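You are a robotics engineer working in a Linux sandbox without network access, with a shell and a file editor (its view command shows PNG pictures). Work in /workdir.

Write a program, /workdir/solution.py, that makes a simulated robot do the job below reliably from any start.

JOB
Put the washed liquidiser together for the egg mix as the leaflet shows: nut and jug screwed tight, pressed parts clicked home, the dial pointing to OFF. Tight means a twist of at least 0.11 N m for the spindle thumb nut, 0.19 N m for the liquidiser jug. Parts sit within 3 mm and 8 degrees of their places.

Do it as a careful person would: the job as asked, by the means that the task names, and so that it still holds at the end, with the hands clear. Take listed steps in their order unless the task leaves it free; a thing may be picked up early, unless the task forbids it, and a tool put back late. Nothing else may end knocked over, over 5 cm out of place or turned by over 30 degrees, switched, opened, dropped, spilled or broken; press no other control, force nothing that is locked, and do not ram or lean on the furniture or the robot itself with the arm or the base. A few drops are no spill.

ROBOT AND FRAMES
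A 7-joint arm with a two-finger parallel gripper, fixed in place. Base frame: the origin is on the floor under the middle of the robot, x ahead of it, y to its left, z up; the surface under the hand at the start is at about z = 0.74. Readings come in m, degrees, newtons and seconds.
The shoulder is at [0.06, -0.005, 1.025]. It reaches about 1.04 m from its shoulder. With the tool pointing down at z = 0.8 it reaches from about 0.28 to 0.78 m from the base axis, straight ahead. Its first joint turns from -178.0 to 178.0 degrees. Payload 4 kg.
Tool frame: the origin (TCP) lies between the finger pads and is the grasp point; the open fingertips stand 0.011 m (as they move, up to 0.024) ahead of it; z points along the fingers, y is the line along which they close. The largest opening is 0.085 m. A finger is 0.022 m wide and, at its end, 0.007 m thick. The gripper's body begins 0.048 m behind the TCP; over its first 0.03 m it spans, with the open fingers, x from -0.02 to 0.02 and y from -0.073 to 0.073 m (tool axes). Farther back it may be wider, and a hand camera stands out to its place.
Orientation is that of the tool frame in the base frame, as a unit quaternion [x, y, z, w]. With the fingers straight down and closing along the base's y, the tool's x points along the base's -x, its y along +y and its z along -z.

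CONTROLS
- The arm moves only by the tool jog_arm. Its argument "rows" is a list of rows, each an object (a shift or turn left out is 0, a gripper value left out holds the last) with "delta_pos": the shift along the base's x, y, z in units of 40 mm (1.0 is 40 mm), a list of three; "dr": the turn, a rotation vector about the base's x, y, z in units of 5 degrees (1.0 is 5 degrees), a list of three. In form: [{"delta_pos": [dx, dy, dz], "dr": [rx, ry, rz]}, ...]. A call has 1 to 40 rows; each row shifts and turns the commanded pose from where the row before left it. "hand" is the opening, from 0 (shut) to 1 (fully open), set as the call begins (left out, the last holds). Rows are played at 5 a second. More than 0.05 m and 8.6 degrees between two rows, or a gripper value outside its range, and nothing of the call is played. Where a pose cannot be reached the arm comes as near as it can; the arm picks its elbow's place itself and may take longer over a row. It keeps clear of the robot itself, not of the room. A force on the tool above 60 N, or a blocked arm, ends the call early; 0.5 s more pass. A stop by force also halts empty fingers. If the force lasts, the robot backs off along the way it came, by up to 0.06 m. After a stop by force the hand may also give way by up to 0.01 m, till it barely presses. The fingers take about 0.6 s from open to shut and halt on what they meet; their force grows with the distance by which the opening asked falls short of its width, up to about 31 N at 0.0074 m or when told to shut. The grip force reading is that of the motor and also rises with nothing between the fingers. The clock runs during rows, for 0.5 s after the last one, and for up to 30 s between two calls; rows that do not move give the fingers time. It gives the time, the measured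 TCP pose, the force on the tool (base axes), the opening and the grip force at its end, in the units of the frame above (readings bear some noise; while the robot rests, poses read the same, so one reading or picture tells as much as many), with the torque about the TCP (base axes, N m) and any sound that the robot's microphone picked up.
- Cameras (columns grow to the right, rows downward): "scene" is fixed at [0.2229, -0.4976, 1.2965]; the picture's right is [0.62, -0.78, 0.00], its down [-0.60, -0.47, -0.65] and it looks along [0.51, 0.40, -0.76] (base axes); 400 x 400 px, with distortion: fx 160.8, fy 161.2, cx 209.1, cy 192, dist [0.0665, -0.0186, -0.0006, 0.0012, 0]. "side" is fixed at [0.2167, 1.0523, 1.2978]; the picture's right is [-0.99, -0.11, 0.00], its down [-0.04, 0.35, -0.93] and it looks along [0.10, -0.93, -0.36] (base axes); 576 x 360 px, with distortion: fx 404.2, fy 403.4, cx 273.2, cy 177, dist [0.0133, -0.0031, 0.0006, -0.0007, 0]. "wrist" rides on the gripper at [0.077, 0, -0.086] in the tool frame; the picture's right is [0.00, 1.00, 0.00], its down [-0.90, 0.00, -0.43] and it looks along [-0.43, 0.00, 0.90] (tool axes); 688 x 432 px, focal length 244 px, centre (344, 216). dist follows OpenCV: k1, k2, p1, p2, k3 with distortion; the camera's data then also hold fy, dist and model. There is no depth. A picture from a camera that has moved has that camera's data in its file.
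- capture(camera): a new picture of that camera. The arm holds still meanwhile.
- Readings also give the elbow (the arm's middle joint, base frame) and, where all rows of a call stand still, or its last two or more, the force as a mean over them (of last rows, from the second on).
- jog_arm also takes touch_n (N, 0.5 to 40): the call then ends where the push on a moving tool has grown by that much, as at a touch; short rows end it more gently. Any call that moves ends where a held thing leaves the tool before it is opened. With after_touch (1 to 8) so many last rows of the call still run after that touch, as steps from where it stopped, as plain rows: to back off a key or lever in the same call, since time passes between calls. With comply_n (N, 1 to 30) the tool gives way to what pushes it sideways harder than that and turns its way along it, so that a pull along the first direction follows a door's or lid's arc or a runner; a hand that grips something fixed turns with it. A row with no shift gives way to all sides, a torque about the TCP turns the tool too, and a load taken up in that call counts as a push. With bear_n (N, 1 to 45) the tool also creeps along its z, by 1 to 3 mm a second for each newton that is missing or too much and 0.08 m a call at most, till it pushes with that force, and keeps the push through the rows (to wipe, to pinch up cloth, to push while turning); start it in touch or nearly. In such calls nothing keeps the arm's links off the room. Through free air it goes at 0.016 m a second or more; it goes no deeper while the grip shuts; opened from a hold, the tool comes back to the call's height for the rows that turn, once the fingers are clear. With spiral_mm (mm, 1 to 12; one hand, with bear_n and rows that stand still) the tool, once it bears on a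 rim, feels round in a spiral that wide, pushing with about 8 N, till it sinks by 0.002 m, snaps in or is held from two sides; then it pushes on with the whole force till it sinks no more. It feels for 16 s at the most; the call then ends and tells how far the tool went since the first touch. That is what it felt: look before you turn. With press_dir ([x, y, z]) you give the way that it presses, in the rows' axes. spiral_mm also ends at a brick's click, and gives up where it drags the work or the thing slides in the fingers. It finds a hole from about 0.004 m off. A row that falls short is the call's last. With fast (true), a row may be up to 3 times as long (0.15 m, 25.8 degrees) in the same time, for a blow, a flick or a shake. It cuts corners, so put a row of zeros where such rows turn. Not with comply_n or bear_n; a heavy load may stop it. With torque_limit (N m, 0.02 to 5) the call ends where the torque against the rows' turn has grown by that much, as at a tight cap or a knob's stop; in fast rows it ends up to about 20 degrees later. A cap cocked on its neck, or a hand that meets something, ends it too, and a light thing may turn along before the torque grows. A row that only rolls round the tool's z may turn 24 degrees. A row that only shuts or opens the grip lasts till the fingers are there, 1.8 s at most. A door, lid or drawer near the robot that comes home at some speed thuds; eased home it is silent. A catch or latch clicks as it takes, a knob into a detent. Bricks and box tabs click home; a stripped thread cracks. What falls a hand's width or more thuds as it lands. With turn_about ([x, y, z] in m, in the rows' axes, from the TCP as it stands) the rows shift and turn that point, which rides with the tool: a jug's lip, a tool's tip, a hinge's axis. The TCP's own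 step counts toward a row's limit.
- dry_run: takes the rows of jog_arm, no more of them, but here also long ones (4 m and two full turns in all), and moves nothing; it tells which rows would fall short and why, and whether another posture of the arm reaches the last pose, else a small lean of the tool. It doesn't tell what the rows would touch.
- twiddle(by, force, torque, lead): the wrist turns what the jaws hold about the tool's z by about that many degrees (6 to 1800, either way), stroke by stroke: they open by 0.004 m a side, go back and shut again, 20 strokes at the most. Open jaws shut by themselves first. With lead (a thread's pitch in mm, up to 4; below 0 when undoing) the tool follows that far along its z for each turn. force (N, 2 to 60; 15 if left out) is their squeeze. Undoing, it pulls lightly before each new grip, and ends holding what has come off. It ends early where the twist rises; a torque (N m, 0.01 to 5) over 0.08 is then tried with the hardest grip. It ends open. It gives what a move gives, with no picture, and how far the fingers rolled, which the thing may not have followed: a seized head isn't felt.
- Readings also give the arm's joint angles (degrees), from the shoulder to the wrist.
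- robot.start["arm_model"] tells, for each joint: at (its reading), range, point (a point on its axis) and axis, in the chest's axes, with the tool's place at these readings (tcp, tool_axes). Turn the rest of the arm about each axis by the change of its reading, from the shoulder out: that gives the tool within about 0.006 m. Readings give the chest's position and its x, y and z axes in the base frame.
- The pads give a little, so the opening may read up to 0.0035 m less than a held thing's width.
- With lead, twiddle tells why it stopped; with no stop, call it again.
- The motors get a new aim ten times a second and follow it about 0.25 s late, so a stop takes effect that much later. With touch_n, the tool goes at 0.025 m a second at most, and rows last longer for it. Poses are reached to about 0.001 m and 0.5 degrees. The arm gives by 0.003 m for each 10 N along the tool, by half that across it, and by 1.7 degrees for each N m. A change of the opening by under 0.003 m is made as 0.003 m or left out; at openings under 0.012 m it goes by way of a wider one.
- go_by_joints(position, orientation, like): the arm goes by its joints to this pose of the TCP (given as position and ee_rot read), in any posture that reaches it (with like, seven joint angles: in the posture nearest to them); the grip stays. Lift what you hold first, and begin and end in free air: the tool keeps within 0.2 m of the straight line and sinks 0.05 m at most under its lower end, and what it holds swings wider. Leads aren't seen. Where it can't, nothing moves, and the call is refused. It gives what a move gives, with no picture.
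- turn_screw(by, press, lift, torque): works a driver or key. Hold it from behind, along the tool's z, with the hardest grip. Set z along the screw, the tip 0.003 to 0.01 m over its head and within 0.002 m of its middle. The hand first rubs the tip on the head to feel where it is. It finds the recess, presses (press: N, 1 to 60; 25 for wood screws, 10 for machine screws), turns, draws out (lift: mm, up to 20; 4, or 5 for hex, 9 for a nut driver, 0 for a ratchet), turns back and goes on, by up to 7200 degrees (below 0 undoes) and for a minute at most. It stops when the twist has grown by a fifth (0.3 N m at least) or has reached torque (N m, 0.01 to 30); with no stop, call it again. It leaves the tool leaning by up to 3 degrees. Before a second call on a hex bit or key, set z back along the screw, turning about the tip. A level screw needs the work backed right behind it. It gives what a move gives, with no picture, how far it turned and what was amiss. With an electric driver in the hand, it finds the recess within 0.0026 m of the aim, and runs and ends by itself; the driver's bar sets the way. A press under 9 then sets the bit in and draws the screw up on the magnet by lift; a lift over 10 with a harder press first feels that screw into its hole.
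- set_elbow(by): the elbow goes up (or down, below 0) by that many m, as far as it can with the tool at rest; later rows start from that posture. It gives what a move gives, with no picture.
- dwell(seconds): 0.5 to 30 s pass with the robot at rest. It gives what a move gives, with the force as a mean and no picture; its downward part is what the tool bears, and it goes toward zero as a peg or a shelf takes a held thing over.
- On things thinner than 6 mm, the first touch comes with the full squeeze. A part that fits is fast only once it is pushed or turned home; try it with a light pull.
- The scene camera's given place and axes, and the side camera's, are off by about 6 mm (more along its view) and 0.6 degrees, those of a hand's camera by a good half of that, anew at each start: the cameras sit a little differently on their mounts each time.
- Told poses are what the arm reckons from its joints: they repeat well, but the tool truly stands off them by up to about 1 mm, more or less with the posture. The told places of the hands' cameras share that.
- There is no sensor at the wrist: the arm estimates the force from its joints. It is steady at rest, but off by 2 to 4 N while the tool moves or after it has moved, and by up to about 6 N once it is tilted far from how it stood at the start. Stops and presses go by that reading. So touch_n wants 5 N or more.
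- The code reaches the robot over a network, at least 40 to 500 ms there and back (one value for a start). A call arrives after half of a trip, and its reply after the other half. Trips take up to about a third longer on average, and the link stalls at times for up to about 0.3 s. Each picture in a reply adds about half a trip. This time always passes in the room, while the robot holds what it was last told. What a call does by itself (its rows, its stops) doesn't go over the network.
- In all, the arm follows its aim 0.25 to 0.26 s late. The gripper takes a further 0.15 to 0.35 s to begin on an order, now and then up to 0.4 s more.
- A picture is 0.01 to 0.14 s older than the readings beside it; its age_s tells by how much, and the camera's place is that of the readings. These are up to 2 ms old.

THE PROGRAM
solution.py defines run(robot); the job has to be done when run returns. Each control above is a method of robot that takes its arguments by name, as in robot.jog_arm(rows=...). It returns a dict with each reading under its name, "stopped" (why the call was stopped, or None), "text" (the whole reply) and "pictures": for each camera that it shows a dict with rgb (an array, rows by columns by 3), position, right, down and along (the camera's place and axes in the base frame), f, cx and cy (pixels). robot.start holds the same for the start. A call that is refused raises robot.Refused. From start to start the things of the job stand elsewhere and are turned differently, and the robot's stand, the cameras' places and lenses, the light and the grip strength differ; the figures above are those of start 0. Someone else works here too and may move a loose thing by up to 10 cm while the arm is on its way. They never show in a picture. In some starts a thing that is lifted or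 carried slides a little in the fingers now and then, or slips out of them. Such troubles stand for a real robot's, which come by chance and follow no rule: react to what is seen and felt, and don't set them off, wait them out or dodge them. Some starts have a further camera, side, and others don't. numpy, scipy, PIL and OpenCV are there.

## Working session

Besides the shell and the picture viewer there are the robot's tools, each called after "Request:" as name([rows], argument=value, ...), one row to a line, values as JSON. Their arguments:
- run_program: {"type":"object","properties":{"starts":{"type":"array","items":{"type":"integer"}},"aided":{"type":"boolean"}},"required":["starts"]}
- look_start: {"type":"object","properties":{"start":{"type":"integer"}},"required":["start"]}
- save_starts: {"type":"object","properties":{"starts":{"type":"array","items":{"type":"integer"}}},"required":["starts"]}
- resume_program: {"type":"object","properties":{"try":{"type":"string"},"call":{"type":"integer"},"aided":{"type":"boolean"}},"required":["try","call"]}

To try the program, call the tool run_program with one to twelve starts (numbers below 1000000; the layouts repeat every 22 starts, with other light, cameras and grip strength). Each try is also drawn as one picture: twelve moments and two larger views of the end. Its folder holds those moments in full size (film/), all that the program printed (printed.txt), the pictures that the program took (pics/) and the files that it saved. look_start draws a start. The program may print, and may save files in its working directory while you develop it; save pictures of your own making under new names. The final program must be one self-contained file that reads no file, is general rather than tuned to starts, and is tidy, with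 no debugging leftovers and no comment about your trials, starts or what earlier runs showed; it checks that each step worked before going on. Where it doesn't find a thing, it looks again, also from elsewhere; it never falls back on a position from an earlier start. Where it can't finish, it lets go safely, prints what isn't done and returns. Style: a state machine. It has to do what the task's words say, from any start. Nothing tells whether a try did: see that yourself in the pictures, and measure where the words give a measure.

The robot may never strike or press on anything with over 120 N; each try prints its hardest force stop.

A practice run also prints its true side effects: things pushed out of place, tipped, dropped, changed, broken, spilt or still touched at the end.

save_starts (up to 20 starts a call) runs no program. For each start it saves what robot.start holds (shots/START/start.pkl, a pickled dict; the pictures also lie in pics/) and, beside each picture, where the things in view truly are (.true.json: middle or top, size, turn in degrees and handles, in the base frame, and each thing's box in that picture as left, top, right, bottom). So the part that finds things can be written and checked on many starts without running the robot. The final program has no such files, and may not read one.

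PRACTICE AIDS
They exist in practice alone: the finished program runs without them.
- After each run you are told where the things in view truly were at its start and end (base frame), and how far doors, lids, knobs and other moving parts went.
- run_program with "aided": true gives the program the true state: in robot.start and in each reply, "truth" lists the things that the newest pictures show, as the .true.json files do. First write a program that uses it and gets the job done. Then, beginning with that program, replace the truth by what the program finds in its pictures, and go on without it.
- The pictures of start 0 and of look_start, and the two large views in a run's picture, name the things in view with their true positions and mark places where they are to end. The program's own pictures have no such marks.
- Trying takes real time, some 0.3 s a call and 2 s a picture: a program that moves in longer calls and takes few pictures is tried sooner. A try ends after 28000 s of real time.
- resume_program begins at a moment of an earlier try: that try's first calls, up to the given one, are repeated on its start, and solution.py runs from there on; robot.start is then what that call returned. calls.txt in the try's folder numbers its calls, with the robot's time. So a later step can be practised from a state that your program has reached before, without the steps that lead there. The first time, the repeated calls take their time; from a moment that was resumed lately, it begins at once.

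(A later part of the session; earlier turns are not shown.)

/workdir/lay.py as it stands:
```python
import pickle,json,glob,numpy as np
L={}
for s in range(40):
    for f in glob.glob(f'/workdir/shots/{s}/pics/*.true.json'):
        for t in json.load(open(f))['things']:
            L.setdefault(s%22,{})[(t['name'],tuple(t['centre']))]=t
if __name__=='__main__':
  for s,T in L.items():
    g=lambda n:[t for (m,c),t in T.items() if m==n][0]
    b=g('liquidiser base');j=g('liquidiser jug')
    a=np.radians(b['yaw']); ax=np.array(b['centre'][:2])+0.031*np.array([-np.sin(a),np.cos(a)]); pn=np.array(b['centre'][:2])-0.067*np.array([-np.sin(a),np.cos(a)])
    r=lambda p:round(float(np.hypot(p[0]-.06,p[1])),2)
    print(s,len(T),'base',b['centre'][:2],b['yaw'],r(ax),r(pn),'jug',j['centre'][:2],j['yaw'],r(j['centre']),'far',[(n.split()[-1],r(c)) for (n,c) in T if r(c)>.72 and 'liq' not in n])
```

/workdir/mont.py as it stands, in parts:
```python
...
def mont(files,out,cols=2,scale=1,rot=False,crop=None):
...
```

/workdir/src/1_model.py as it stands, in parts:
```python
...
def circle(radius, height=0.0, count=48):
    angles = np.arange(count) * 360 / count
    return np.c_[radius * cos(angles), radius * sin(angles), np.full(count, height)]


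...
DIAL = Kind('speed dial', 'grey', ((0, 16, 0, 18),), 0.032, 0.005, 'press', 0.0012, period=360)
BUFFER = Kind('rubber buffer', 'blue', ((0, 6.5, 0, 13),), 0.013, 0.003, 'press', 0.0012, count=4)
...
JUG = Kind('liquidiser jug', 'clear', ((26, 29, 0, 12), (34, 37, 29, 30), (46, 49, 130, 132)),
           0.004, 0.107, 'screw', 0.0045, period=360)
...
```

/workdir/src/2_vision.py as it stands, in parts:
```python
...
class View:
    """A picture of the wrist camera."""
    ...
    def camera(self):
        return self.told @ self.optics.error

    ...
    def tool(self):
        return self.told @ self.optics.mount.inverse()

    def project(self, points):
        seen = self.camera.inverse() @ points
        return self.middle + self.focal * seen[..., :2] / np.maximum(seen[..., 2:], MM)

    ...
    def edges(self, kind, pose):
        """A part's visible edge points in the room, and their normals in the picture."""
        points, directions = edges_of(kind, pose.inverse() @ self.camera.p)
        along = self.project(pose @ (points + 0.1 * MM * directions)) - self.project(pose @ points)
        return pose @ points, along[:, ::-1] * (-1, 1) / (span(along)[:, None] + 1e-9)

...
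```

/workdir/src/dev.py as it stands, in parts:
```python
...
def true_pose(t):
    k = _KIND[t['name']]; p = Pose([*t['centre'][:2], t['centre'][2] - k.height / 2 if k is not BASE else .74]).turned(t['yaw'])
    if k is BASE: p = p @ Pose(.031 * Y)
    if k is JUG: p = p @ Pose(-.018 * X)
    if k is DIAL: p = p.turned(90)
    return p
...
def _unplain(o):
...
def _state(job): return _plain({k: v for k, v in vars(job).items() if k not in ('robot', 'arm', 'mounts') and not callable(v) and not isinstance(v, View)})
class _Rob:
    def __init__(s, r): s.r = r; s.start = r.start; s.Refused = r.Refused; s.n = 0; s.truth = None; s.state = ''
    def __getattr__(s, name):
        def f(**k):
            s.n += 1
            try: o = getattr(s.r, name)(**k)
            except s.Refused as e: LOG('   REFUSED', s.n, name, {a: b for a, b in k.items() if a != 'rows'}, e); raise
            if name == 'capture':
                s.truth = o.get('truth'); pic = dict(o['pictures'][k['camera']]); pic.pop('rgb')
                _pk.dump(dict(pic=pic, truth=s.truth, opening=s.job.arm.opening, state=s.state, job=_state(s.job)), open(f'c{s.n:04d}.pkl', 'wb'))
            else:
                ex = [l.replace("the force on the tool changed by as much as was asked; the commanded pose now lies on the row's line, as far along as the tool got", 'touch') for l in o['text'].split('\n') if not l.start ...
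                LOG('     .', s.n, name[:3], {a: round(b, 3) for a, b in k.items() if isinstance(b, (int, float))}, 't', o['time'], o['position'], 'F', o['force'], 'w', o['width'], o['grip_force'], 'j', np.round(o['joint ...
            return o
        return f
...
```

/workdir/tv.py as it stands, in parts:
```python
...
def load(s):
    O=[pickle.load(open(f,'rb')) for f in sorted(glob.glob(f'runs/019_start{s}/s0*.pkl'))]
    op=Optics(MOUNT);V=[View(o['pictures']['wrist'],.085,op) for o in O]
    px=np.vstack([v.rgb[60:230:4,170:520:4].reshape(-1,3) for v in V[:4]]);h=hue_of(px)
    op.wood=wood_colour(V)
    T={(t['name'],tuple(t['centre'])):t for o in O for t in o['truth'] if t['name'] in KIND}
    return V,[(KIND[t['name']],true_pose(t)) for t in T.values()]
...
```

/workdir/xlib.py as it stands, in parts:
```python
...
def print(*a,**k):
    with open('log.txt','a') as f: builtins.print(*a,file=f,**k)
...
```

```bash
cd /workdir; grep -v '^     \.' runs/020_start1/log.txt | sed -n 1,120p
```

```text
STATE begin  call 0 real 0 cpu 1
STATE survey  call 2 real 2 cpu 1
STATE find_base  call 23 real 76 cpu 23
   fit 35 base 0.48 shift [0. 0.] err [1.  0.4 0. ] yaw 0.7 tilt 0
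   fit 35 base 0.48 shift [ 2.4 -0.7] err [ 1.4 -0.1  0. ] yaw 0.6 tilt 0
   fit 35 base 0.49 shift [ 1.  -0.9] err [1.4 0.1 0. ] yaw 0.8 tilt 0
   fit 35 base 0.41 shift [0.1 0.9] err [1.1 0.5 0. ] yaw 0.7 tilt 0
   fit 35 base 0.49 shift [1.8 1.7] err [1.5 0.6 0. ] yaw 0.5 tilt 0
STATE choose  call 35 real 123 cpu 29
STATE locate button call 35 real 123 cpu 29
   fit 40 button 0.33 shift [0. 0.] err [-0.5 -1.2  0.5] yaw 0.0 tilt 0
STATE approach button call 40 real 138 cpu 31
STATE take button call 45 real 146 cpu 32
   fit 46 button 0.13 shift [1.4 0.4] err [ 0.9 -0.7  0.5] yaw 0.0 tilt 0
STATE line_up button call 48 real 150 cpu 33
   fit 52 base 0.24 shift [ 0.1 -0.5] err [-0.1 -0.6  0. ] yaw -0.1 tilt 0
   fit 52 button 0.08 shift [-1.2 -0.2] err [-0.1 -0.7  0. ] yaw 0.0 tilt 1
STATE insert button call 53 real 161 cpu 33
STATE press button call 55 real 165 cpu 33 touch 1.6
STATE release button call 57 real 170 cpu 33 touch -0.1
   fit 61 base 0.38 shift [ 0.3 -0.1] err [ 0.2 -0.7  0. ] yaw -0.0 tilt 0
   fit 61 button 0.22 shift [0.5 0.1] err [-0.4 -0.3 -0.5] yaw 0.0 tilt 0
STATE choose button call 61 real 175 cpu 33
STATE locate dial call 61 real 175 cpu 33
   fit 67 dial 0.39 shift [-0.4  0.2] err [-0.4 -0.8  0. ] yaw 73.0 tilt 0
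STATE approach dial call 67 real 185 cpu 37
STATE locate dial call 72 real 200 cpu 38
   fit 78 dial 0.38 shift [-0.4  0.2] err [-0.5 -0.6  0. ] yaw 73.3 tilt 0
STATE approach dial call 78 real 213 cpu 42
STATE locate dial call 83 real 226 cpu 43
   fit 89 dial 0.38 shift [-0.6  0.2] err [-0.5 -0.6  0. ] yaw 65.3 tilt 0
STATE approach dial call 89 real 243 cpu 46
STATE locate dial call 94 real 257 cpu 48
   fit 100 dial 0.41 shift [-0.6  0.3] err [-0.6 -0.5  0. ] yaw 65.2 tilt 0
STATE approach dial call 100 real 270 cpu 52
STATE locate dial call 105 real 285 cpu 53
   fit 111 dial 0.37 shift [-0.4  0.1] err [-0.5 -0.5  0. ] yaw 101.0 tilt 0
STATE approach dial call 111 real 299 cpu 57
STATE locate dial call 116 real 312 cpu 59
   fit 122 dial 0.39 shift [-0.5  0.1] err [-0.5 -0.6  0. ] yaw 64.9 tilt 0
STATE approach dial call 122 real 328 cpu 63
STATE locate dial call 127 real 342 cpu 64
   fit 133 dial 0.41 shift [-0.5 -0. ] err [-0.7 -0.6  0. ] yaw 95.5 tilt 0
STATE approach dial call 133 real 355 cpu 68
STATE locate dial call 138 real 366 cpu 70
   fit 144 dial 0.39 shift [-0.4  0.2] err [-0.6 -0.7  0. ] yaw 78.5 tilt 0
STATE approach dial call 144 real 379 cpu 74
STATE take dial call 149 real 392 cpu 76
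   fit 150 dial 0.18 shift [0.8 0.1] err [0.1 0.6 0. ] yaw -1.5 tilt 0
STATE line_up dial call 152 real 398 cpu 76
   fit 156 base 0.23 shift [-0.4  0.3] err [-0.3 -0.4  0. ] yaw 0.2 tilt 0
   fit 156 dial 0.10 shift [ 0.  -0.4] err [-0.3 -0.3  0.4] yaw -1.5 tilt 0
STATE insert dial call 157 real 412 cpu 76
STATE press dial call 159 real 416 cpu 76 touch 1.2
STATE release dial call 161 real 422 cpu 76 touch -0.3
   fit 165 base 0.29 shift [-0.1 -0.4] err [-0.4 -0.8  0. ] yaw -0.0 tilt 0
   fit 165 dial 0.26 shift [-0.1 -0.1] err [-0.6 -0.7 -0. ] yaw -1.1 tilt 0
STATE choose dial call 165 real 427 cpu 77
STATE locate buffer call 165 real 427 cpu 77
   fit 171 buffer 0.42 shift [ 0.3 -0.1] err [-1.  -0.4  0.5] yaw 0.0 tilt 0
STATE approach buffer call 171 real 437 cpu 81
STATE take buffer call 176 real 449 cpu 83
   fit 177 buffer 0.19 shift [0.7 0.4] err [-0.3 -0.   0.5] yaw 0.0 tilt 0
STATE line_up buffer call 179 real 453 cpu 83
   fit 183 base 0.40 shift [-0.6  0.2] err [ 0.1 -0.5  0. ] yaw -0.0 tilt 0
   fit 183 buffer 0.06 shift [-0.2  0.2] err [ 1.1 -0.4 -0.8] yaw 0.0 tilt 1
STATE insert buffer call 184 real 465 cpu 83
STATE press buffer call 186 real 469 cpu 83 touch -0.7
STATE release buffer call 188 real 474 cpu 83 touch -2.1
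   fit 192 base 0.46 shift [ 0.3 -0. ] err [ 0.3 -0.5  0. ] yaw 0.0 tilt 0
   fit 192 buffer 0.21 shift [ 0.6 -0.5] err [ 1.1 -0.7 -0.2] yaw 0.0 tilt 0
STATE choose buffer call 192 real 479 cpu 83
STATE locate buffer call 192 real 479 cpu 83
   fit 198 buffer 0.39 shift [-0.1  0.1] err [-0.4 -0.6  0.5] yaw 0.0 tilt 0
STATE approach buffer call 198 real 489 cpu 86
STATE take buffer call 203 real 498 cpu 87
   fit 204 buffer 0.18 shift [1.2 0.8] err [0.8 0.2 0.5] yaw 0.0 tilt 0
STATE line_up buffer call 206 real 502 cpu 87
   fit 210 base 0.39 shift [-0.6 -0.1] err [-0.2 -0.6  0. ] yaw -0.1 tilt 0
   fit 210 buffer 0.06 shift [ 0.4 -0.2] err [ 1.6 -0.  -0.4] yaw 0.0 tilt 0
STATE insert buffer call 211 real 516 cpu 88
STATE press buffer call 216 real 527 cpu 88 touch 0.9
STATE release buffer call 218 real 533 cpu 88 touch -0.5
   fit 222 base 0.44 shift [0.1 0.4] err [-0.1 -0.2  0. ] yaw 0.0 tilt 0
   fit 222 buffer 0.23 shift [0.4 0.1] err [ 0.6 -0.2 -0.2] yaw 0.0 tilt 0
STATE choose buffer call 222 real 538 cpu 88
STATE locate buffer call 222 real 538 cpu 88
   fit 228 buffer 0.43 shift [-0.1  0.2] err [-1.6 -0.7  0.5] yaw 0.0 tilt 0
STATE approach buffer call 228 real 548 cpu 91
STATE take buffer call 233 real 558 cpu 92
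   fit 234 buffer 0.17 shift [1.1 0.5] err [-0.5 -0.2  0.5] yaw 0.0 tilt 0
STATE line_up buffer call 236 real 562 cpu 92
   fit 240 base 0.34 shift [0.4 0.1] err [ 0.3 -0.1  0. ] yaw -0.0 tilt 0
   fit 240 buffer 0.04 shift [-1.3 -1.9] err [-0.3 -1.5 -1.1] yaw 0.0 tilt 1
STATE put_down buffer call 240 real 575 cpu 92
STATE locate buffer call 246 real 587 cpu 92
   fit 252 buffer 0.42 shift [-0.3 -0. ] err [-0.4 -0.7  0.5] yaw 0.0 tilt 0
STATE approach buffer call 252 real 598 cpu 96
STATE take buffer call 257 real 611 cpu 97
   fit 258 buffer 0.14 shift [-0.4  0.4] err [ 0.1 -0.3  0.5] yaw 0.0 tilt 0
STATE line_up buffer call 260 real 616 cpu 97
   fit 264 base 0.33 shift [-0.2 -0.2] err [ 0.1 -0.3  0. ] yaw -0.1 tilt 0
   fit 264 buffer 0.03 shift [-0.6 -1.3] err [-0.2 -1.  -0.2] yaw 0.0 tilt 0
STATE put_down buffer call 264 real 625 cpu 97
STATE locate buffer call 270 real 640 cpu 97
   fit 276 buffer 0.41 shift [-0.2  0.1] err [-0.7 -1.4  0.5] yaw 0.0 tilt 0
STATE approach buffer call 276 real 652 cpu 100
STATE take buffer call 281 real 663 cpu 101
   fit 282 buffer 0.15 shift [0.2 0.5] err [ 1.2 -0.6  0.5] yaw 0.0 tilt 0
STATE line_up buffer call 284 real 668 cpu 101
   fit 288 base 0.33 shift [0.4 0.1] err [ 0.6 -0.2  0. ] yaw -0.1 tilt 0
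   fit 288 buffer 0.03 shift [-1.3 -1.3] err [ 0.1 -1.1 -1. ] yaw 0.0 tilt 0
STATE put_down buffer call 288 real 677 cpu 101
STATE locate buffer call 294 real 692 cpu 102
   fit 300 buffer 0.42 shift [-0.2  0.1] err [ 0.1 -1.2  0.5] yaw 0.0 tilt 0
STATE approach buffer call 300 real 703 cpu 105
STATE take buffer call 305 real 718 cpu 106
   fit 306 buffer 0.15 shift [0.1 0.2] err [ 1.3 -0.2  0.5] yaw 0.0 tilt 0
STATE line_up buffer call 308 real 724 cpu 106
   fit 312 base 0.32 shift [-0.1 -0. ] err [ 0.5 -0.2  0. ] yaw -0.2 tilt 0
```

```bash
cd /workdir && awk '/STATE approach dial call 67/,/STATE approach dial call 89/' runs/020_start1/log.txt | cut -c1-260; ls runs/020_start1/pics | head -30; cat mont.py
```

```text
STATE approach dial call 67 real 185 cpu 37
     . 68 jog {'hand': 0.553} t 155.0 [0.5617, -0.0425, 0.9405] F [-1.4, -1.0, 0.3] w 0.0471 0.1 j [-6, 25, -1, 97, 0, 48, 0]
     . 69 jog {} t 156.5 [0.5614, -0.0418, 0.9403] F [-1.6, -1.3, 0.8] w 0.0471 0.1 j [-5, 31, 0, 84, 0, 64, 0]
     . 70 go_ {} t 161.6 [0.562, -0.0399, 0.9402] F [-2.1, -1.4, 0.3] w 0.0471 0.1 j [-6, 32, -1, 84, 1, 65, 83]
     . 71 jog {} t 163.7 [0.6202, -0.044, 0.7966] F [2.2, -1.6, -0.4] w 0.0471 0.0 j [-6, 49, -2, 80, 2, 52, 83]
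     . 72 jog {'touch_n': 7} t 166.2 [0.62, -0.0442, 0.7725] F [0.0, -1.8, 0.2] w 0.0471 0.1 j [-6, 51, -2, 81, 2, 48, 82] stopped in row 8: touch
STATE locate dial call 72 real 200 cpu 38
     . 73 jog {} t 168.1 [0.6194, -0.0444, 0.9403] F [-1.5, -0.3, -0.1] w 0.0471 0.1 j [-6, 39, -3, 70, 2, 71, 82]
     . 74 jog {'hand': 1.0} t 169.8 [0.6193, -0.0444, 0.9404] F [-1.6, -0.3, 0.0] w 0.0851 0.0 j [-6, 39, -3, 70, 2, 71, 82]
     . 75 jog {} t 171.4 [0.5605, -0.0393, 0.94] F [-0.2, -0.9, 0.1] w 0.0851 0.0 j [-7, 31, -4, 84, 2, 64, 82]
     . 76 go_ {} t 176.4 [0.5605, -0.0394, 0.94] F [-0.7, -1.0, -0.6] w 0.0851 0.1 j [-4, 31, 1, 84, -1, 64, 1]
     . 77 jog {} t 178.0 [0.5608, -0.039, 0.9406] F [-0.8, -0.9, -0.1] w 0.0851 0.0 j [-4, 24, 0, 97, 0, 48, 1]
   fit 78 dial 0.38 shift [-0.4  0.2] err [-0.5 -0.6  0. ] yaw 73.3 tilt 0
STATE approach dial call 78 real 213 cpu 42
     . 79 jog {'hand': 0.553} t 184.8 [0.5608, -0.039, 0.9405] F [-0.9, -0.7, 0.0] w 0.0471 0.1 j [-4, 24, 0, 97, 0, 48, 1]
     . 80 jog {} t 186.3 [0.5604, -0.0391, 0.9401] F [0.4, -1.8, -0.1] w 0.0471 0.0 j [-4, 31, 1, 85, 0, 64, 1]
     . 81 go_ {} t 191.4 [0.5607, -0.0391, 0.9402] F [-0.2, -2.1, 0.2] w 0.0471 0.1 j [-6, 31, -2, 84, 1, 64, 83]
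     . 82 jog {} t 193.5 [0.6195, -0.0444, 0.7968] F [-0.8, -2.2, 0.2] w 0.0471 0.0 j [-5, 49, -1, 80, 1, 51, 84]
     . 83 jog {'touch_n': 7} t 196.1 [0.6202, -0.0441, 0.7725] F [-1.3, -0.7, 0.1] w 0.0471 0.1 j [-5, 51, -1, 81, 1, 48, 83] stopped in row 8: touch
STATE locate dial call 83 real 226 cpu 43
     . 84 jog {} t 198.6 [0.6197, -0.0431, 0.9383] F [1.0, -0.2, 0.5] w 0.0471 0.0 j [-6, 39, -2, 70, 1, 71, 83]
     . 85 jog {'hand': 1.0} t 200.8 [0.6197, -0.0432, 0.9399] F [1.3, -0.9, 0.1] w 0.0851 0.1 j [-6, 39, -2, 70, 1, 71, 83]
     . 86 jog {} t 202.3 [0.5608, -0.0385, 0.94] F [-2.4, -1.3, -0.5] w 0.0851 0.1 j [-6, 31, -3, 84, 2, 64, 82]
     . 87 go_ {} t 207.3 [0.5608, -0.0386, 0.9401] F [-0.2, 0.2, -0.9] w 0.0851 0.0 j [-5, 31, 0, 84, 0, 65, 0]
     . 88 jog {} t 208.9 [0.5608, -0.0389, 0.9404] F [-0.2, 0.3, 0.1] w 0.0851 0.1 j [-5, 24, 0, 97, 0, 47, 0]
   fit 89 dial 0.38 shift [-0.6  0.2] err [-0.5 -0.6  0. ] yaw 65.3 tilt 0
STATE approach dial call 89 real 243 cpu 46
000_scene.json
000_scene.png
000_side.json
000_side.png
000_wrist.json
000_wrist.png
006_wrist.json
006_wrist.png
008_wrist.json
008_wrist.png
011_wrist.json
011_wrist.png
013_wrist.json
013_wrist.png
015_wrist.json
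015_wrist.png
018_wrist.json
018_wrist.png
021_wrist.json
021_wrist.png
023_wrist.json
023_wrist.png
026_wrist.json
026_wrist.png
028_wrist.json
028_wrist.png
034_wrist.json
034_wrist.png
037_wrist.json
037_wrist.png
import sys
from PIL import Image
def mont(files,out,cols=2,scale=1,rot=False,crop=None):
    ims=[Image.open(f).convert('RGB') if isinstance(f,str) else Image.fromarray(f) for f in files]
    if crop: ims=[m.crop(crop) for m in ims]
    if rot: ims=[m.rotate(180) for m in ims]
    ims=[m.resize((int(m.size[0]*scale),int(m.size[1]*scale)),Image.LANCZOS) for m in ims]
    W=max(m.size[0] for m in ims);H=max(m.size[1] for m in ims)
    o=Image.new('RGB',(W*cols,H*((len(ims)+cols-1)//cols)))
    for i,m in enumerate(ims): o.paste(m,((i%cols)*W,(i//cols)*H))
    o.save(out)
```

```bash
cd /workdir && grep -v '^     \.' runs/020_start14/log.txt | grep -v 'STATE choose' | cut -c1-110 | awk '{ $1=$1; print }' | sed 's/ real.*cpu [0-9]*//; s/tilt /t/; s/STATE //' | paste -sd'|' | sed 's/|locate/\nlocate/g' | cut -c1-900
```

```text
begin call 0|survey call 2|find_base call 23|fit 35 base 0.26 shift [0. 0.] err [3. 1.4 0. ] yaw -0.9 t0|fit 35 base 0.28 shift [ 7.1 -2. ] err [ 4.1 -0.6 0. ] yaw -0.3 t0|fit 35 base 0.35 shift [ 1.7 -2.3] err [2.6 0.8 0. ] yaw -0.4 t0|fit 35 base 0.27 shift [1.1 5.4] err [4.3 4.5 0. ] yaw -0.0 t0|fit 35 base 0.24 shift [7.1 3.7] err [6.2 0.5 0. ] yaw 1.3 t0
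locate button call 35|fit 40 button 0.34 shift [-0. -0.2] err [-0. 1. 0.5] yaw 0.0 t0|approach button call 40|take button call 45|fit 46 button 0.15 shift [ 2.6 -0.3] err [2.6 0.6 0.5] yaw 0.0 t0|line_up button call 48|fit 52 base 0.24 shift [-0.2 -0.2] err [-0.1 1.2 0. ] yaw 0.2 t0|fit 52 button 0.07 shift [-0.4 -0. ] err [1.8 0.5 0.1] yaw 0.0 t0|insert button call 53|press button call 55 touch 0.9|release button call 56 touch 0.9|fit 60 base 0.32 shift [-0.2 0.1] err [-0.2 1.3 0. ] yaw 0.2 t0|fit 60 button 0.19 shift [0.4 0.1] err [ 0.2 0.9 -0.5] yaw 0.0 t0
locate dial call 60|fit 66 dial 0.35 shift [0.3 0. ] err [0.4 0.9 0. ] yaw -41.2 t0|approach dial call 66|take dial call 71|fit 72 dial 0.16 shift [1.4 0.1] err [0.3 0. 0. ] yaw -1.2 t0|line_up dial call 74|fit 78 base 0.24 shift [0.2 0.1] err [-0.7 1. 0. ] yaw 0.2 t0|fit 78 dial 0.10 shift [0.6 0.7] err [1.2 1.7 0.2] yaw -1.9 t0|insert dial call 79|press dial call 81 touch 0.8|release dial call 83 touch -0.4|fit 87 base 0.33 shift [-0.4 -0.1] err [-1.1 0.9 0. ] yaw 0.1 t0|fit 87 dial 0.20 shift [0.1 0.1] err [-0.5 0.6 0. ] yaw -2.0 t0
locate buffer call 87|fit 93 buffer 0.42 shift [-0.2 -0.3] err [0. 1.6 0.5] yaw 0.0 t0|approach buffer call 93|take buffer call 98|fit 99 buffer 0.20 shift [ 0.5 -0.3] err [0.5 1.4 0.5] yaw 0.0 t0|line_up buffer call 101|fit 105 base 0.34 shift [ 0.6 -0.3] err [2. 0.3 0. ] yaw 0.3 t0|fit 105 buffer 0.03 shift [-0.8 -0.6] err [ 0.8 -0.6 -0.3] yaw 0.0 t0|put_down buffer call 105
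locate buffer call 111|fit 117 buffer 0.40 shift [0. 0.1] err [0.1 0.8 0.5] yaw 0.0 t0|approach buffer call 117|take buffer call 122|fit 123 buffer 0.16 shift [ 0.9 -0.4] err [1.6 0.2 0.5] yaw 0.0 t0|line_up buffer call 125|fit 129 base 0.34 shift [0.1 0.2] err [2.1 0.5 0. ] yaw 0.3 t0|fit 129 buffer 0.04 shift [-1.5 0.2] err [ 0.1 0.3 -1. ] yaw 0.0 t0|put_down buffer call 129
locate buffer call 135|fit 141 buffer 0.39 shift [0. 0.] err [0.1 1.5 0.5] yaw 0.0 t0|approach buffer call 141|take buffer call 146|fit 147 buffer 0.15 shift [ 1. -0.4] err [2.2 0.6 0.5] yaw 0.0 t0|line_up buffer call 149|fit 153 base 0.31 shift [ 0. -0.3] err [2.1 0.2 0. ] yaw 0.3 t0|fit 153 buffer 0.03 shift [-1.2 -1.1] err [ 0.6 -1.1 -1.4] yaw 0.0 t0|put_down buffer call 153
locate buffer call 159|fit 165 buffer 0.39 shift [-0.1 0. ] err [0.1 1.8 0.5] yaw 0.0 t0|approach buffer call 165|take buffer call 170|fit 171 buffer 0.16 shift [ 0.8 -0.2] err [2.1 1. 0.5] yaw 0.0 t0|line_up buffer call 173|fit 177 base 0.32 shift [-0.3 0.1] err [1.8 0.3 0. ] yaw 0.2 t0|fit 177 buffer 0.04 shift [-1.3 0.7] err [ 0.2 0.5 -0.7] yaw 0.0 t0|put_down buffer call 177
locate buffer call 183|fit 189 buffer 0.38 shift [-0. -0.1] err [0. 1.7 0.5] yaw 0.0 t0|approach buffer call 189|take buffer call 194|fit 195 buffer 0.16 shift [ 0.6 -0.2] err [1.7 1.1 0.5] yaw 0.0 t0|line_up buffer call 197|fit 201 base 0.33 shift [ 0.2 -0.3] err [2. 0.1 0. ] yaw 0.2 t0|fit 201 buffer 0.05 shift [-1.7 -0. ] err [ 0.4 -0.1 -1.8] yaw 0.0 t0|insert buffer call 202|press buffer call 204 touch 3.8|release buffer call 206 touch -1.2|fit 210 base 0.43 shift [-0.2 0.1] err [1.8 0.2 0. ] yaw 0.2 t0|fit 210 buffer 0.21 shift [-0.1 0.4] err [ 1.5 0.6 -0.2] yaw 0.0 t0
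locate buffer call 210|fit 216 buffer 0.41 shift [-0.2 0.2] err [0.2 1.4 0.5] yaw 0.0 t0|approach buffer call 216|take buffer call 221|fit 222 buffer 0.19 shift [ 0.2 -0.6] err [0.5 0.7 0.5] yaw 0.0 t0|line_up buffer call 224|fit 228 base 0.31 shift [-0. -0.4] err [1.7 0.1 0. ] yaw 0.3 t0|fit 228 buffer 0.05 shift [-1.1 -0.3] err [ 0.5 -0.4 -0.8] yaw 0.0 t0|insert buffer call 229|press buffer call 231 touch 3.7|release buffer call 234 touch -1.1|fit 238 base 0.38 shift [0.1 0.2] err [1.8 0.3 0. ] yaw 0.2 t0|fit 238 buffer 0.21 shift [0.1 0.3] err [ 1.2 0.5 -0.2] yaw 0.0 t0
locate buffer call 238|fit 244 buffer 0.44 shift [-0. 0.2] err [0.2 1.3 0.5] yaw 0.0 t0|approach buffer call 244|take buffer call 249|fit 250 buffer 0.17 shift [ 0.3 -0.2] err [0.6 1. 0.5] yaw 0.0 t0|line_up buffer call 252|fit 256 base 0.41 shift [-0.2 0.3] err [1.7 0.6 0. ] yaw 0.3 t0|fit 256 buffer 0.09 shift [ 0.4 -0.1] err [ 2.5 0.2 -0.8] yaw 0.0 t1|insert buffer call 257|press buffer call 259 touch 0.1|release buffer call 261 touch -1.3|fit 265 base 0.49 shift [ 0. -0.1] err [1.7 0.5 0. ] yaw 0.3 t0|fit 265 buffer 0.21 shift [0.4 0.1] err [ 1.7 0.9 -0.2] yaw 0.0 t0
locate buffer call 265|fit 271 buffer 0.36 shift [ 0.4 -0. ] err [0.1 1.1 0.5] yaw 0.0 t0|approach buffer call 271|take buffer call 276|fit 277 buffer 0.16 shift [ 1.6 -0.3] err [1.9 0.8 0.5] yaw 0.0 t0|line_up buffer call 279|fit 283 base 0.39 shift [-0.4 -0.2] err [1.4 0. 0. ] yaw 0.3 t0|fit 283 buffer 0.09 shift [-0.7 0.2] err [ 2.2 0.2 -0.7] yaw 0.0 t0|insert buffer call 284|press buffer call 286 touch -1.0|release buffer call 287 touch -0.9|fit 291 base 0.47 shift [ 0.1 -0.1] err [ 1.5 -0.1 0. ] yaw 0.3 t0|fit 291 buffer 0.21 shift [0.6 0.5] err [ 1.6 -0.1 -0.2] yaw 0.0 t0
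locate gear call 291|fit 297 gear 0.26 shift [-0.5 0.1] err [0.1 1.4 0. ] yaw 0.0 t0|approach gear call 297|take gear call 302|fit 303 gear 0.04 shift [1.7 3.7] err [78.2 -0.4 0. ] yaw 0.0 t0
locate gear call 303
locate gear call 309|fit 314 gear 0.25 shift [-0.2 -0.4] err [-0.5 1. 0. ] yaw 0.0 t0|approach gear call 314|take gear call 319|fit 320 gear 0.16 shift [ 0.3 -0.3] err [-0.1 0.7 0. ] yaw 0.0 t0|line_up gear call 322|fit 326 base 0.20 shift [ 0.1 -0.3] err [-0. 1.2 0. ] yaw 0.6 t0|fit 326 gear 0.11 shift [-0.1 0.6] err [0.4 1.2 0.1] yaw 0.0 t0|insert gear call 327|press gear call 329 touch 1.0|release gear call 331 touch -0.3|fit 335 base 0.38 shift [-0.3 0.1] err [-0.3 1.3 0. ] yaw 0.2 t0|fit 335 gear 0.30 shift [-0.2 0.1] err [0. 1.4 0.3] yaw 0.0 t0
locate collar call 335|fit 341 collar 0.16 shift [-0.5 0.8] err [0.1 2.4 0. ] yaw 0.2 t0|approach collar call 341|take collar call 346|fit 347 collar 0.10 shift [-0.8 -1. ] err [-0.2 1.3 0. ] yaw 0.2 t0|line_up collar call 349|fit 353 base 0.17 shift [ 0.1 -0.1] err [1. 1. 0.] yaw 0.1 t0|fit 353 collar 0.08 shift [-0. -0.] err [-0.1 0. -0.1] yaw 0.3 t0|insert collar call 354|release collar call 356 touch 0.0|fit 360 base 0.32 shift [0.1 0.2] err [1. 1.2 0. ] yaw 0.4 t0|fit 360 collar 0.12 shift [0.3 0.4] err [0. 1. 0.3] yaw 0.4 t0
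locate ring call 360|fit 366 ring 0.34 shift [-0.2 0.1] err [1.1 1.6 0. ] yaw 0.0 t0|approach ring call 366|take ring call 371|fit 372 ring 0.13 shift [-0.3 -0.4] err [0.8 1.2 0. ] yaw 0.0 t0|line_up ring call 374|fit 378 base 0.15 shift [ 0.1 -0.2] err [0.2 1.4 0. ] yaw 0.2 t0|fit 378 ring 0.15 shift [-0.3 0.2] err [-0.5 1.2 -1. ] yaw 0.0 t0|insert ring call 379|release ring call 381 touch -0.7|fit 385 base 0.28 shift [0. 0.] err [0.2 1.4 0. ] yaw 0.3 t0|fit 385 ring 0.28 shift [ 1.1 -0. ] err [0.6 1.6 0.3] yaw 0.0 t0
locate disc call 385|fit 391 disc 0.29 shift [-0.2 -0. ] err [0.5 0.7 0.5] yaw 0.0 t0|approach disc call 391|take disc call 396|fit 397 disc 0.25 shift [ 0.4 -0.2] err [0.9 0.5 0.5] yaw 0.0 t0|line_up disc call 399|fit 403 base 0.19 shift [0. 0.1] err [0.2 1.5 0. ] yaw 0.2 t0|fit 403 disc 0.19 shift [0.2 0.1] err [0.8 1.1 0.6] yaw 0.0 t0|insert disc call 404|release disc call 406 touch 0.4|fit 410 base 0.27 shift [ 0.2 -0. ] err [0.4 1.5 0. ] yaw 0.4 t0|fit 410 disc 0.28 shift [-0. -0.1] err [ 0.6 0.6 -0.2] yaw 0.0 t0
locate star call 410|fit 416 star 0.34 shift [-0.1 0.4] err [0.2 1.7 0.5] yaw -0.4 t0|approach star call 416|take star call 421|fit 422 star 0.16 shift [ 0.9 -0.2] err [1.2 1.4 0.5] yaw -0.4 t0|line_up star call 424|fit 428 base 0.19 shift [0.1 0. ] err [0.4 1.5 0. ] yaw 0.1 t0|fit 428 star 0.15 shift [-0.2 -0.1] err [0.9 0.7 0.4] yaw -0.8 t1|insert star call 429|release star call 431 touch -0.3|fit 435 base 0.31 shift [-0.3 -0.1] err [0.1 1.4 0. ] yaw 0.2 t0|fit 435 star 0.20 shift [-0.2 0.2] err [ 0.6 1. -0.2] yaw -0.7 t0
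locate nut call 435|fit 440 nut 0.29 shift [0.2 0.1] err [0.3 0.6 0.5] yaw 0.0 t0|approach nut call 440|take nut call 445|fit 446 nut 0.14 shift [ 1.8 -0.3] err [2.3 0.1 0.5] yaw 0.0 t0|line_up nut call 448|fit 452 base 0.37 shift [ 0.3 -0.1] err [1.7 0.2 0. ] yaw 0.4 t0|fit 452 nut 0.07 shift [-1.4 -1.2] err [ 1.8 -1.5 -0.2] yaw 0.0 t1|insert nut call 453|screw_nut nut call 455 touch 6.2|release nut call 462 touch 0.8|fit 466 base 0.44 shift [-0.1 0. ] err [1.4 0.7 0. ] yaw 0.3 t0|fit 466 nut 0.19 shift [-1.2 0.8] err [ 1.3 0.5 -0.2] yaw 0.0 t0
locate stopper call 466|fit 471 stopper 0.42 shift [-0.4 -0.2] err [0.1 1.4 0.5] yaw 0.0 t0|approach stopper call 471
locate lid call 471|fit 476 lid 0.17 shift [-0.3 -0.1] err [-0.4 0.6 0. ] yaw 0.0 t0|approach lid call 476
locate jug call 476 turned 0|fit 481 jug 0.26 shift [0. 0.] err [0.8 0.7 0. ] yaw 1.0 t0|approach jug call 481 turned 0|take jug call 486 turned 0|fit 487 jug 0.15 shift [ 0.5 -0.3] err [-0.1 0.6 0. ] yaw 1.0 t0|line_up jug call 489 turned 0|fit 493 base 0.40 shift [ 0.2 -0.1] err [1.7 0.3 0. ] yaw 0.5 t0|fit 493 jug 0.11 shift [0.1 1.5] err [1.6 2. 1. ] yaw 1.1 t0|insert jug call 494 turned 0|screw_jug jug call 496 turned 0|regrip_jug jug call 499 turned 204|screw_jug jug call 506 turned 204|release jug call 509 touch 3.3 turned 368|fit 513 base 0.40 shift [-0.2 -0.6] err [-0.8 0. 0. ] yaw -0.2 t0|fit 513 jug 0.21 shift [-1.3 -1.4] err [-0.6 -0.5 -0.2] yaw -5.9 t0
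locate lid call 513|fit 518 lid 0.20 shift [-0.2 -0.4] err [-0.4 0.2 0. ] yaw 0.0 t0|approach lid call 518|take lid call 523|fit 524 lid 0.09 shift [-0. -0.2] err [-0.4 -0. 0. ] yaw 0.0 t0|line_up lid call 526|fit 530 base 0.11 shift [ 0.3 -0.3] err [0.1 0.4 0. ] yaw 0.1 t0|fit 530 lid 0.10 shift [0. 0.] err [0.1 1. 0. ] yaw 0.0 t0|insert lid call 531|press lid call 533 touch 1.0|release lid call 535 touch -0.1|fit 539 base 0.11 shift [-0.1 0.2] err [-0.1 0.6 0. ] yaw -0.2 t0|fit 539 lid 0.13 shift [-0.3 0.7] err [-0. 1.2 0. ] yaw 0.0 t0
locate stopper call 539|fit 544 stopper 0.44 shift [-0.8 -0.3] err [-0.5 1.2 0.5] yaw 0.0 t0|approach stopper call 544|take stopper call 549|fit 550 stopper 0.20 shift [2.3 0.2] err [1.7 1.3 0.5] yaw 0.0 t0|line_up stopper call 552|fit 556 base 0.12 shift [-0.4 0. ] err [-0.5 0.6 0. ] yaw -0.2 t0|fit 556 stopper 0.12 shift [-0. 0.3] err [1.5 1.4 0.5] yaw 0.0 t0|insert stopper call 557|press stopper call 559 touch 1.7|release stopper call 562 touch 0.4|fit 566 base 0.11 shift [ 0.3 -0.2] err [-0.2 0.4 0. ] yaw -0.2 t0|fit 566 stopper 0.30 shift [ 1.3 -0.5] err [0.9 0.8 0.5] yaw 0.0 t0|back_off stopper call 566|report stopper call 569|END 15 None real 1590
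```

```bash
cd /workdir && ls runs/020_start1/ | head -20; ls runs/020_start1/pics/*.png | sed -n 18,30p | xargs -n1 basename | paste -sd' '; ls runs/020_start1/c0*.pkl | sed -n 14,30p | xargs -n1 basename | paste -sd' '; sed -n 60,80p runs/020_start1/calls.txt | cut -c1-200; cat tv.py; cat runs/020_start1/pics/026_wrist.json
```

```text
c0005.pkl
c0007.pkl
c0009.pkl
c0011.pkl
c0013.pkl
c0015.pkl
c0017.pkl
c0019.pkl
c0021.pkl
c0023.pkl
c0027.pkl
c0029.pkl
c0031.pkl
c0033.pkl
c0035.pkl
c0040.pkl
c0046.pkl
c0052.pkl
c0061.pkl
c0067.pkl
046_wrist.png 053_wrist.png 061_wrist.png 068_wrist.png 078_wrist.png 085_wrist.png 099_wrist.png 112_wrist.png 126_wrist.png 139_wrist.png 152_wrist.png 164_wrist.png 177_wrist.png
c0033.pkl c0035.pkl c0040.pkl c0046.pkl c0052.pkl c0061.pkl c0067.pkl c0078.pkl c0089.pkl c0100.pkl c0111.pkl c0122.pkl c0133.pkl c0144.pkl c0150.pkl c0156.pkl c0165.pkl
60 140.9 s jog_arm
61 141.1 s capture
62 142.8 s jog_arm
63 143.8 s jog_arm
64 145.1 s jog_arm
65 146.9 s go_by_joints
66 148.4 s jog_arm
67 148.5 s capture
68 155.0 s jog_arm
69 156.5 s jog_arm
70 161.6 s go_by_joints
71 163.7 s jog_arm
72 166.2 s jog_arm
73 168.1 s jog_arm
74 169.8 s jog_arm
75 171.4 s jog_arm
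76 176.4 s go_by_joints
77 178.0 s jog_arm
78 178.2 s capture
79 184.8 s jog_arm
80 186.3 s jog_arm
import glob,pickle,time,sys
exec(open('src/1_model.py').read()+open('src/2_vision.py').read())
from lay import L
from mont import mont
np.set_printoptions(suppress=True,precision=3,linewidth=200)
KIND={k.name:k for k in PARTS+(BASE,)}
MOUNT=Pose((0.077, 0, -0.087), turn(Y, -25.48) @ turn(Z, 90))
def true_pose(t):
    k=KIND[t['name']];p=Pose([*t['centre'][:2],t['foot_top_z'][0]]).turned(t['yaw'])
    if k is BASE: p=p@Pose(.031*Y)
    if k is JUG: p=p@Pose(-.018*X)
    if k is DIAL: p=p.turned(90)
    return p
def load(s):
    O=[pickle.load(open(f,'rb')) for f in sorted(glob.glob(f'runs/019_start{s}/s0*.pkl'))]
    op=Optics(MOUNT);V=[View(o['pictures']['wrist'],.085,op) for o in O]
    px=np.vstack([v.rgb[60:230:4,170:520:4].reshape(-1,3) for v in V[:4]]);h=hue_of(px)
    op.wood=wood_colour(V)
    T={(t['name'],tuple(t['centre'])):t for o in O for t in o['truth'] if t['name'] in KIND}
    return V,[(KIND[t['name']],true_pose(t)) for t in T.values()]
if __name__=='__main__':
  good={};bad={}
  for s in range(12):
    V,T=load(s);t0=time.time();n=np.zeros(len(T),int)
    for i,v in enumerate(V):
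        for g in v.find_all():
            d=[span(p.p-g.pose.p) if k is g.kind else 9 for k,p in T];j=np.argmin(d)
            if d[j]<.015: n[j]+=1;good.setdefault(g.kind.name,[]).append((g.score,d[j]*1000,abs(wrap(g.pose.yaw-T[j][1].yaw,g.kind.period or 1))))
            else:
                d=[span(p.p-g.pose.p) for k,p in T];j=np.argmin(d);bad.setdefault(g.kind.name,[]).append((s,i,round(float(g.score),2),T[j][0].name.split()[-1] if d[j]<.03 else ''))
    print(s,len(T),V[0].optics.wood.round(),round(time.time()-t0,1),[(k.name,int(m)) for (k,p),m in zip(T,n) if m<2])
  for k,a in good.items(): print(k,len(a),np.percentile(a,[0,10,50,90,100],axis=0).T.round(2).tolist());print('   bad',len(bad.get(k,[])),sorted(bad.get(k,[]),key=lambda b:-b[2])[:7])
{"position": [0.4693, -0.4878, 1.2152], "right": [-0.7657, -0.6431, 0.0015], "down": [-0.6378, 0.759, -0.1311], "along": [0.0832, -0.1013, -0.9914], "f": 243.7, "cx": 344.0, "cy": 216.0, "age_s": 0.037}
```

```bash
cd /workdir && cat > off.py <<'EOF'
import glob,pickle,time,sys,os,re
_s=open('src/dev.py').read()
exec(''.join(open(f).read() for f in sorted(glob.glob('src/[1-9]*.py')))+_s[:_s.index('class _Rob')])
from PIL import Image
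from mont import mont
np.set_printoptions(suppress=True,precision=3,linewidth=200)
def caps(run):
    return [int(f[-8:-4]) for f in sorted(glob.glob(f'runs/{run}/c[0-9]*.pkl'))]
def meta(run,n): return pickle.load(open(f'runs/{run}/c{n:04d}.pkl','rb'))
def view(run,n):
    C=caps(run);P=sorted(glob.glob(f'runs/{run}/pics/*_wrist.png'),key=lambda f:int(os.path.basename(f).split('_')[0]))[-len(C):]
    d=meta(run,n);pic=dict(d['pic']);pic['rgb']=np.array(Image.open(P[C.index(n)]).convert('RGB'))
    J=_unplain(d['job']);v=View(pic,d['opening'],J['optics']);v.raw=pic['rgb'];v.J=J;v.state=d['state'];v.truth=d['truth'] or []
    return v
def truth(v,kind,near=None):
    T=[true_pose(t) for t in v.truth if t['name']==kind.name]
    near=v.tool.p if near is None else near
    return min(T,key=lambda p:np.linalg.norm(p.p-near)) if T else None
def crop(v,centre,half=60,scale=3,items=(),gain=1):
    c=v.project(np.array(centre)).round().astype(int) if len(centre)==3 else np.array(centre)
    M=np.array([[scale,0,scale*(half-c[0])],[0,scale,scale*(half-c[1])]],float)
    im=cv2.warpAffine(np.clip(v.raw*float(gain),0,255).astype(np.uint8),M,(int(2*half*scale),)*2,flags=cv2.INTER_CUBIC)
    for kind,pose,col in items:
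        P=v.edges(kind,pose)[0] if isinstance(kind,Kind) else kind
        for q in v.project(P)@M[:,:2].T+M[:,2]: cv2.circle(im,tuple(q.round().astype(int)),1,col,-1)
    return im
EOF
python - <<'EOF'
from off import *
r='020_start1'
ims=[]
v=view(r,67);p=truth(v,DIAL);ims.append(crop(v,p.p,150,1.2))
print([(t['name'],t['centre']) for t in v.truth if np.hypot(*(np.array(t['centre'][:2])-p.p[:2]))<.2])
for n in (177,183,240):
    v=view(r,n);p=truth(v,BUFFER);ims.append(crop(v,p.p,60,3,[(BUFFER,p,(255,0,0))]))
mont(ims,'v/a.png',4)
EOF
```

```text
[('liquidiser base', [0.57, -0.149, 0.798]), ('frothing disc', [0.627, 0.027, 0.746]), ('drive gear', [0.736, -0.057, 0.746]), ('rubber buffer', [0.568, 0.119, 0.746]), ('rubber buffer', [0.445, -0.052, 0.746]), ('spindle thumb nut', [0.542, -0.002, 0.748]), ('speed dial', [0.62, -0.043, 0.749]), ('pulse button', [0.505, -0.185, 0.792])]
```

View /workdir/v/a.png

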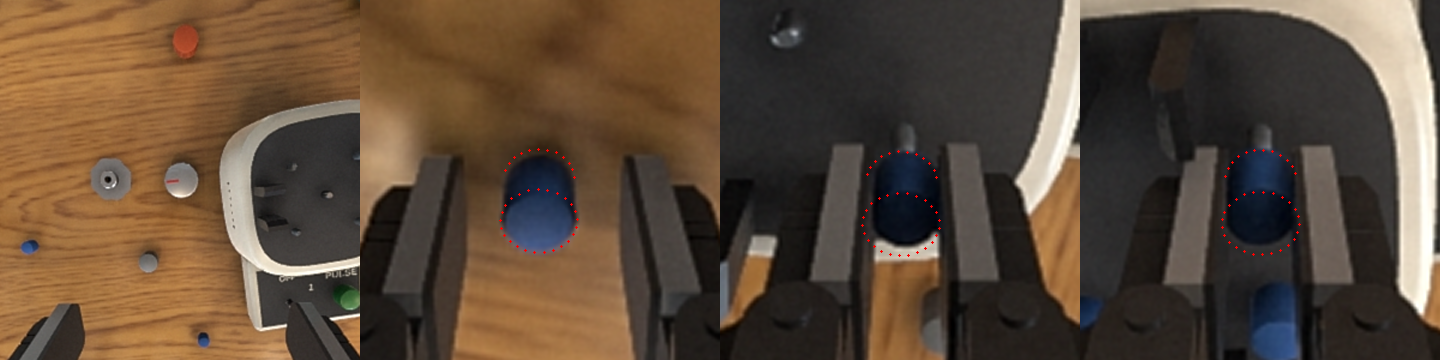

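```bash
cd /workdir && python - <<'EOF'
from off import *
r='020_start14'
ims=[]
for n in (46,72,99,320,347,372,397,422,446,487,524,550):
    v=view(r,n);k=v.J['step'].kind;p=v.J['part']
    d=np.linalg.norm(p@(k.height*Z)-v.camera.p)
    half=int(v.focal*(k.radius+.008)/d*1.15) if k is not JUG else 200
    ims.append(crop(v,p@(k.height*(.5 if k is not JUG else 1)*Z),half,165/half,[(k,p,(255,0,0))],gain=1.3))
mont(ims,'v/a.png',4)
EOF
grep -A3 'STATE take' runs/020_start14/log.txt | grep -E "STATE|'hand': 0" | sed 's/ t .* w / w /; s/ j .*//; s/ call.*//' | paste -sd' ' | sed 's/STATE take/\n/g'
```

```text
 button      . 47 jog {'hand': 0.0} w 0.0196 42.6 
 dial      . 73 jog {'hand': 0.0} w 0.0315 42.5 
 buffer      . 100 jog {'hand': 0.0} w 0.012 42.5 
 buffer      . 124 jog {'hand': 0.0} w 0.0123 43.2 
 buffer      . 148 jog {'hand': 0.0} w 0.0123 43.0 
 buffer      . 172 jog {'hand': 0.0} w 0.0123 42.9 
 buffer      . 196 jog {'hand': 0.0} w 0.012 43.1 
 buffer      . 223 jog {'hand': 0.0} w 0.0123 42.7 
 buffer      . 251 jog {'hand': 0.0} w 0.012 43.2 
 buffer      . 278 jog {'hand': 0.0} w 0.0123 42.5 
 gear STATE locate gear 
 gear      . 321 jog {'hand': 0.0} w 0.0217 42.4 
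 collar      . 348 jog {'hand': 0.0} w 0.0716 42.6 
 ring      . 373 jog {'hand': 0.353} w 0.0304 0.0 
 disc      . 398 jog {'hand': 0.0} w 0.0148 42.4 
 star      . 423 jog {'hand': 0.0} w 0.016 42.9 
 nut      . 447 jog {'hand': 0.0} w 0.0196 42.9 
 jug      . 488 jog {'hand': 0.0} w 0.0036 38.8 
 lid      . 525 jog {'hand': 0.0} w 0.0416 43.0 
 stopper      . 551 jog {'hand': 0.0} w 0.034 43.0
```

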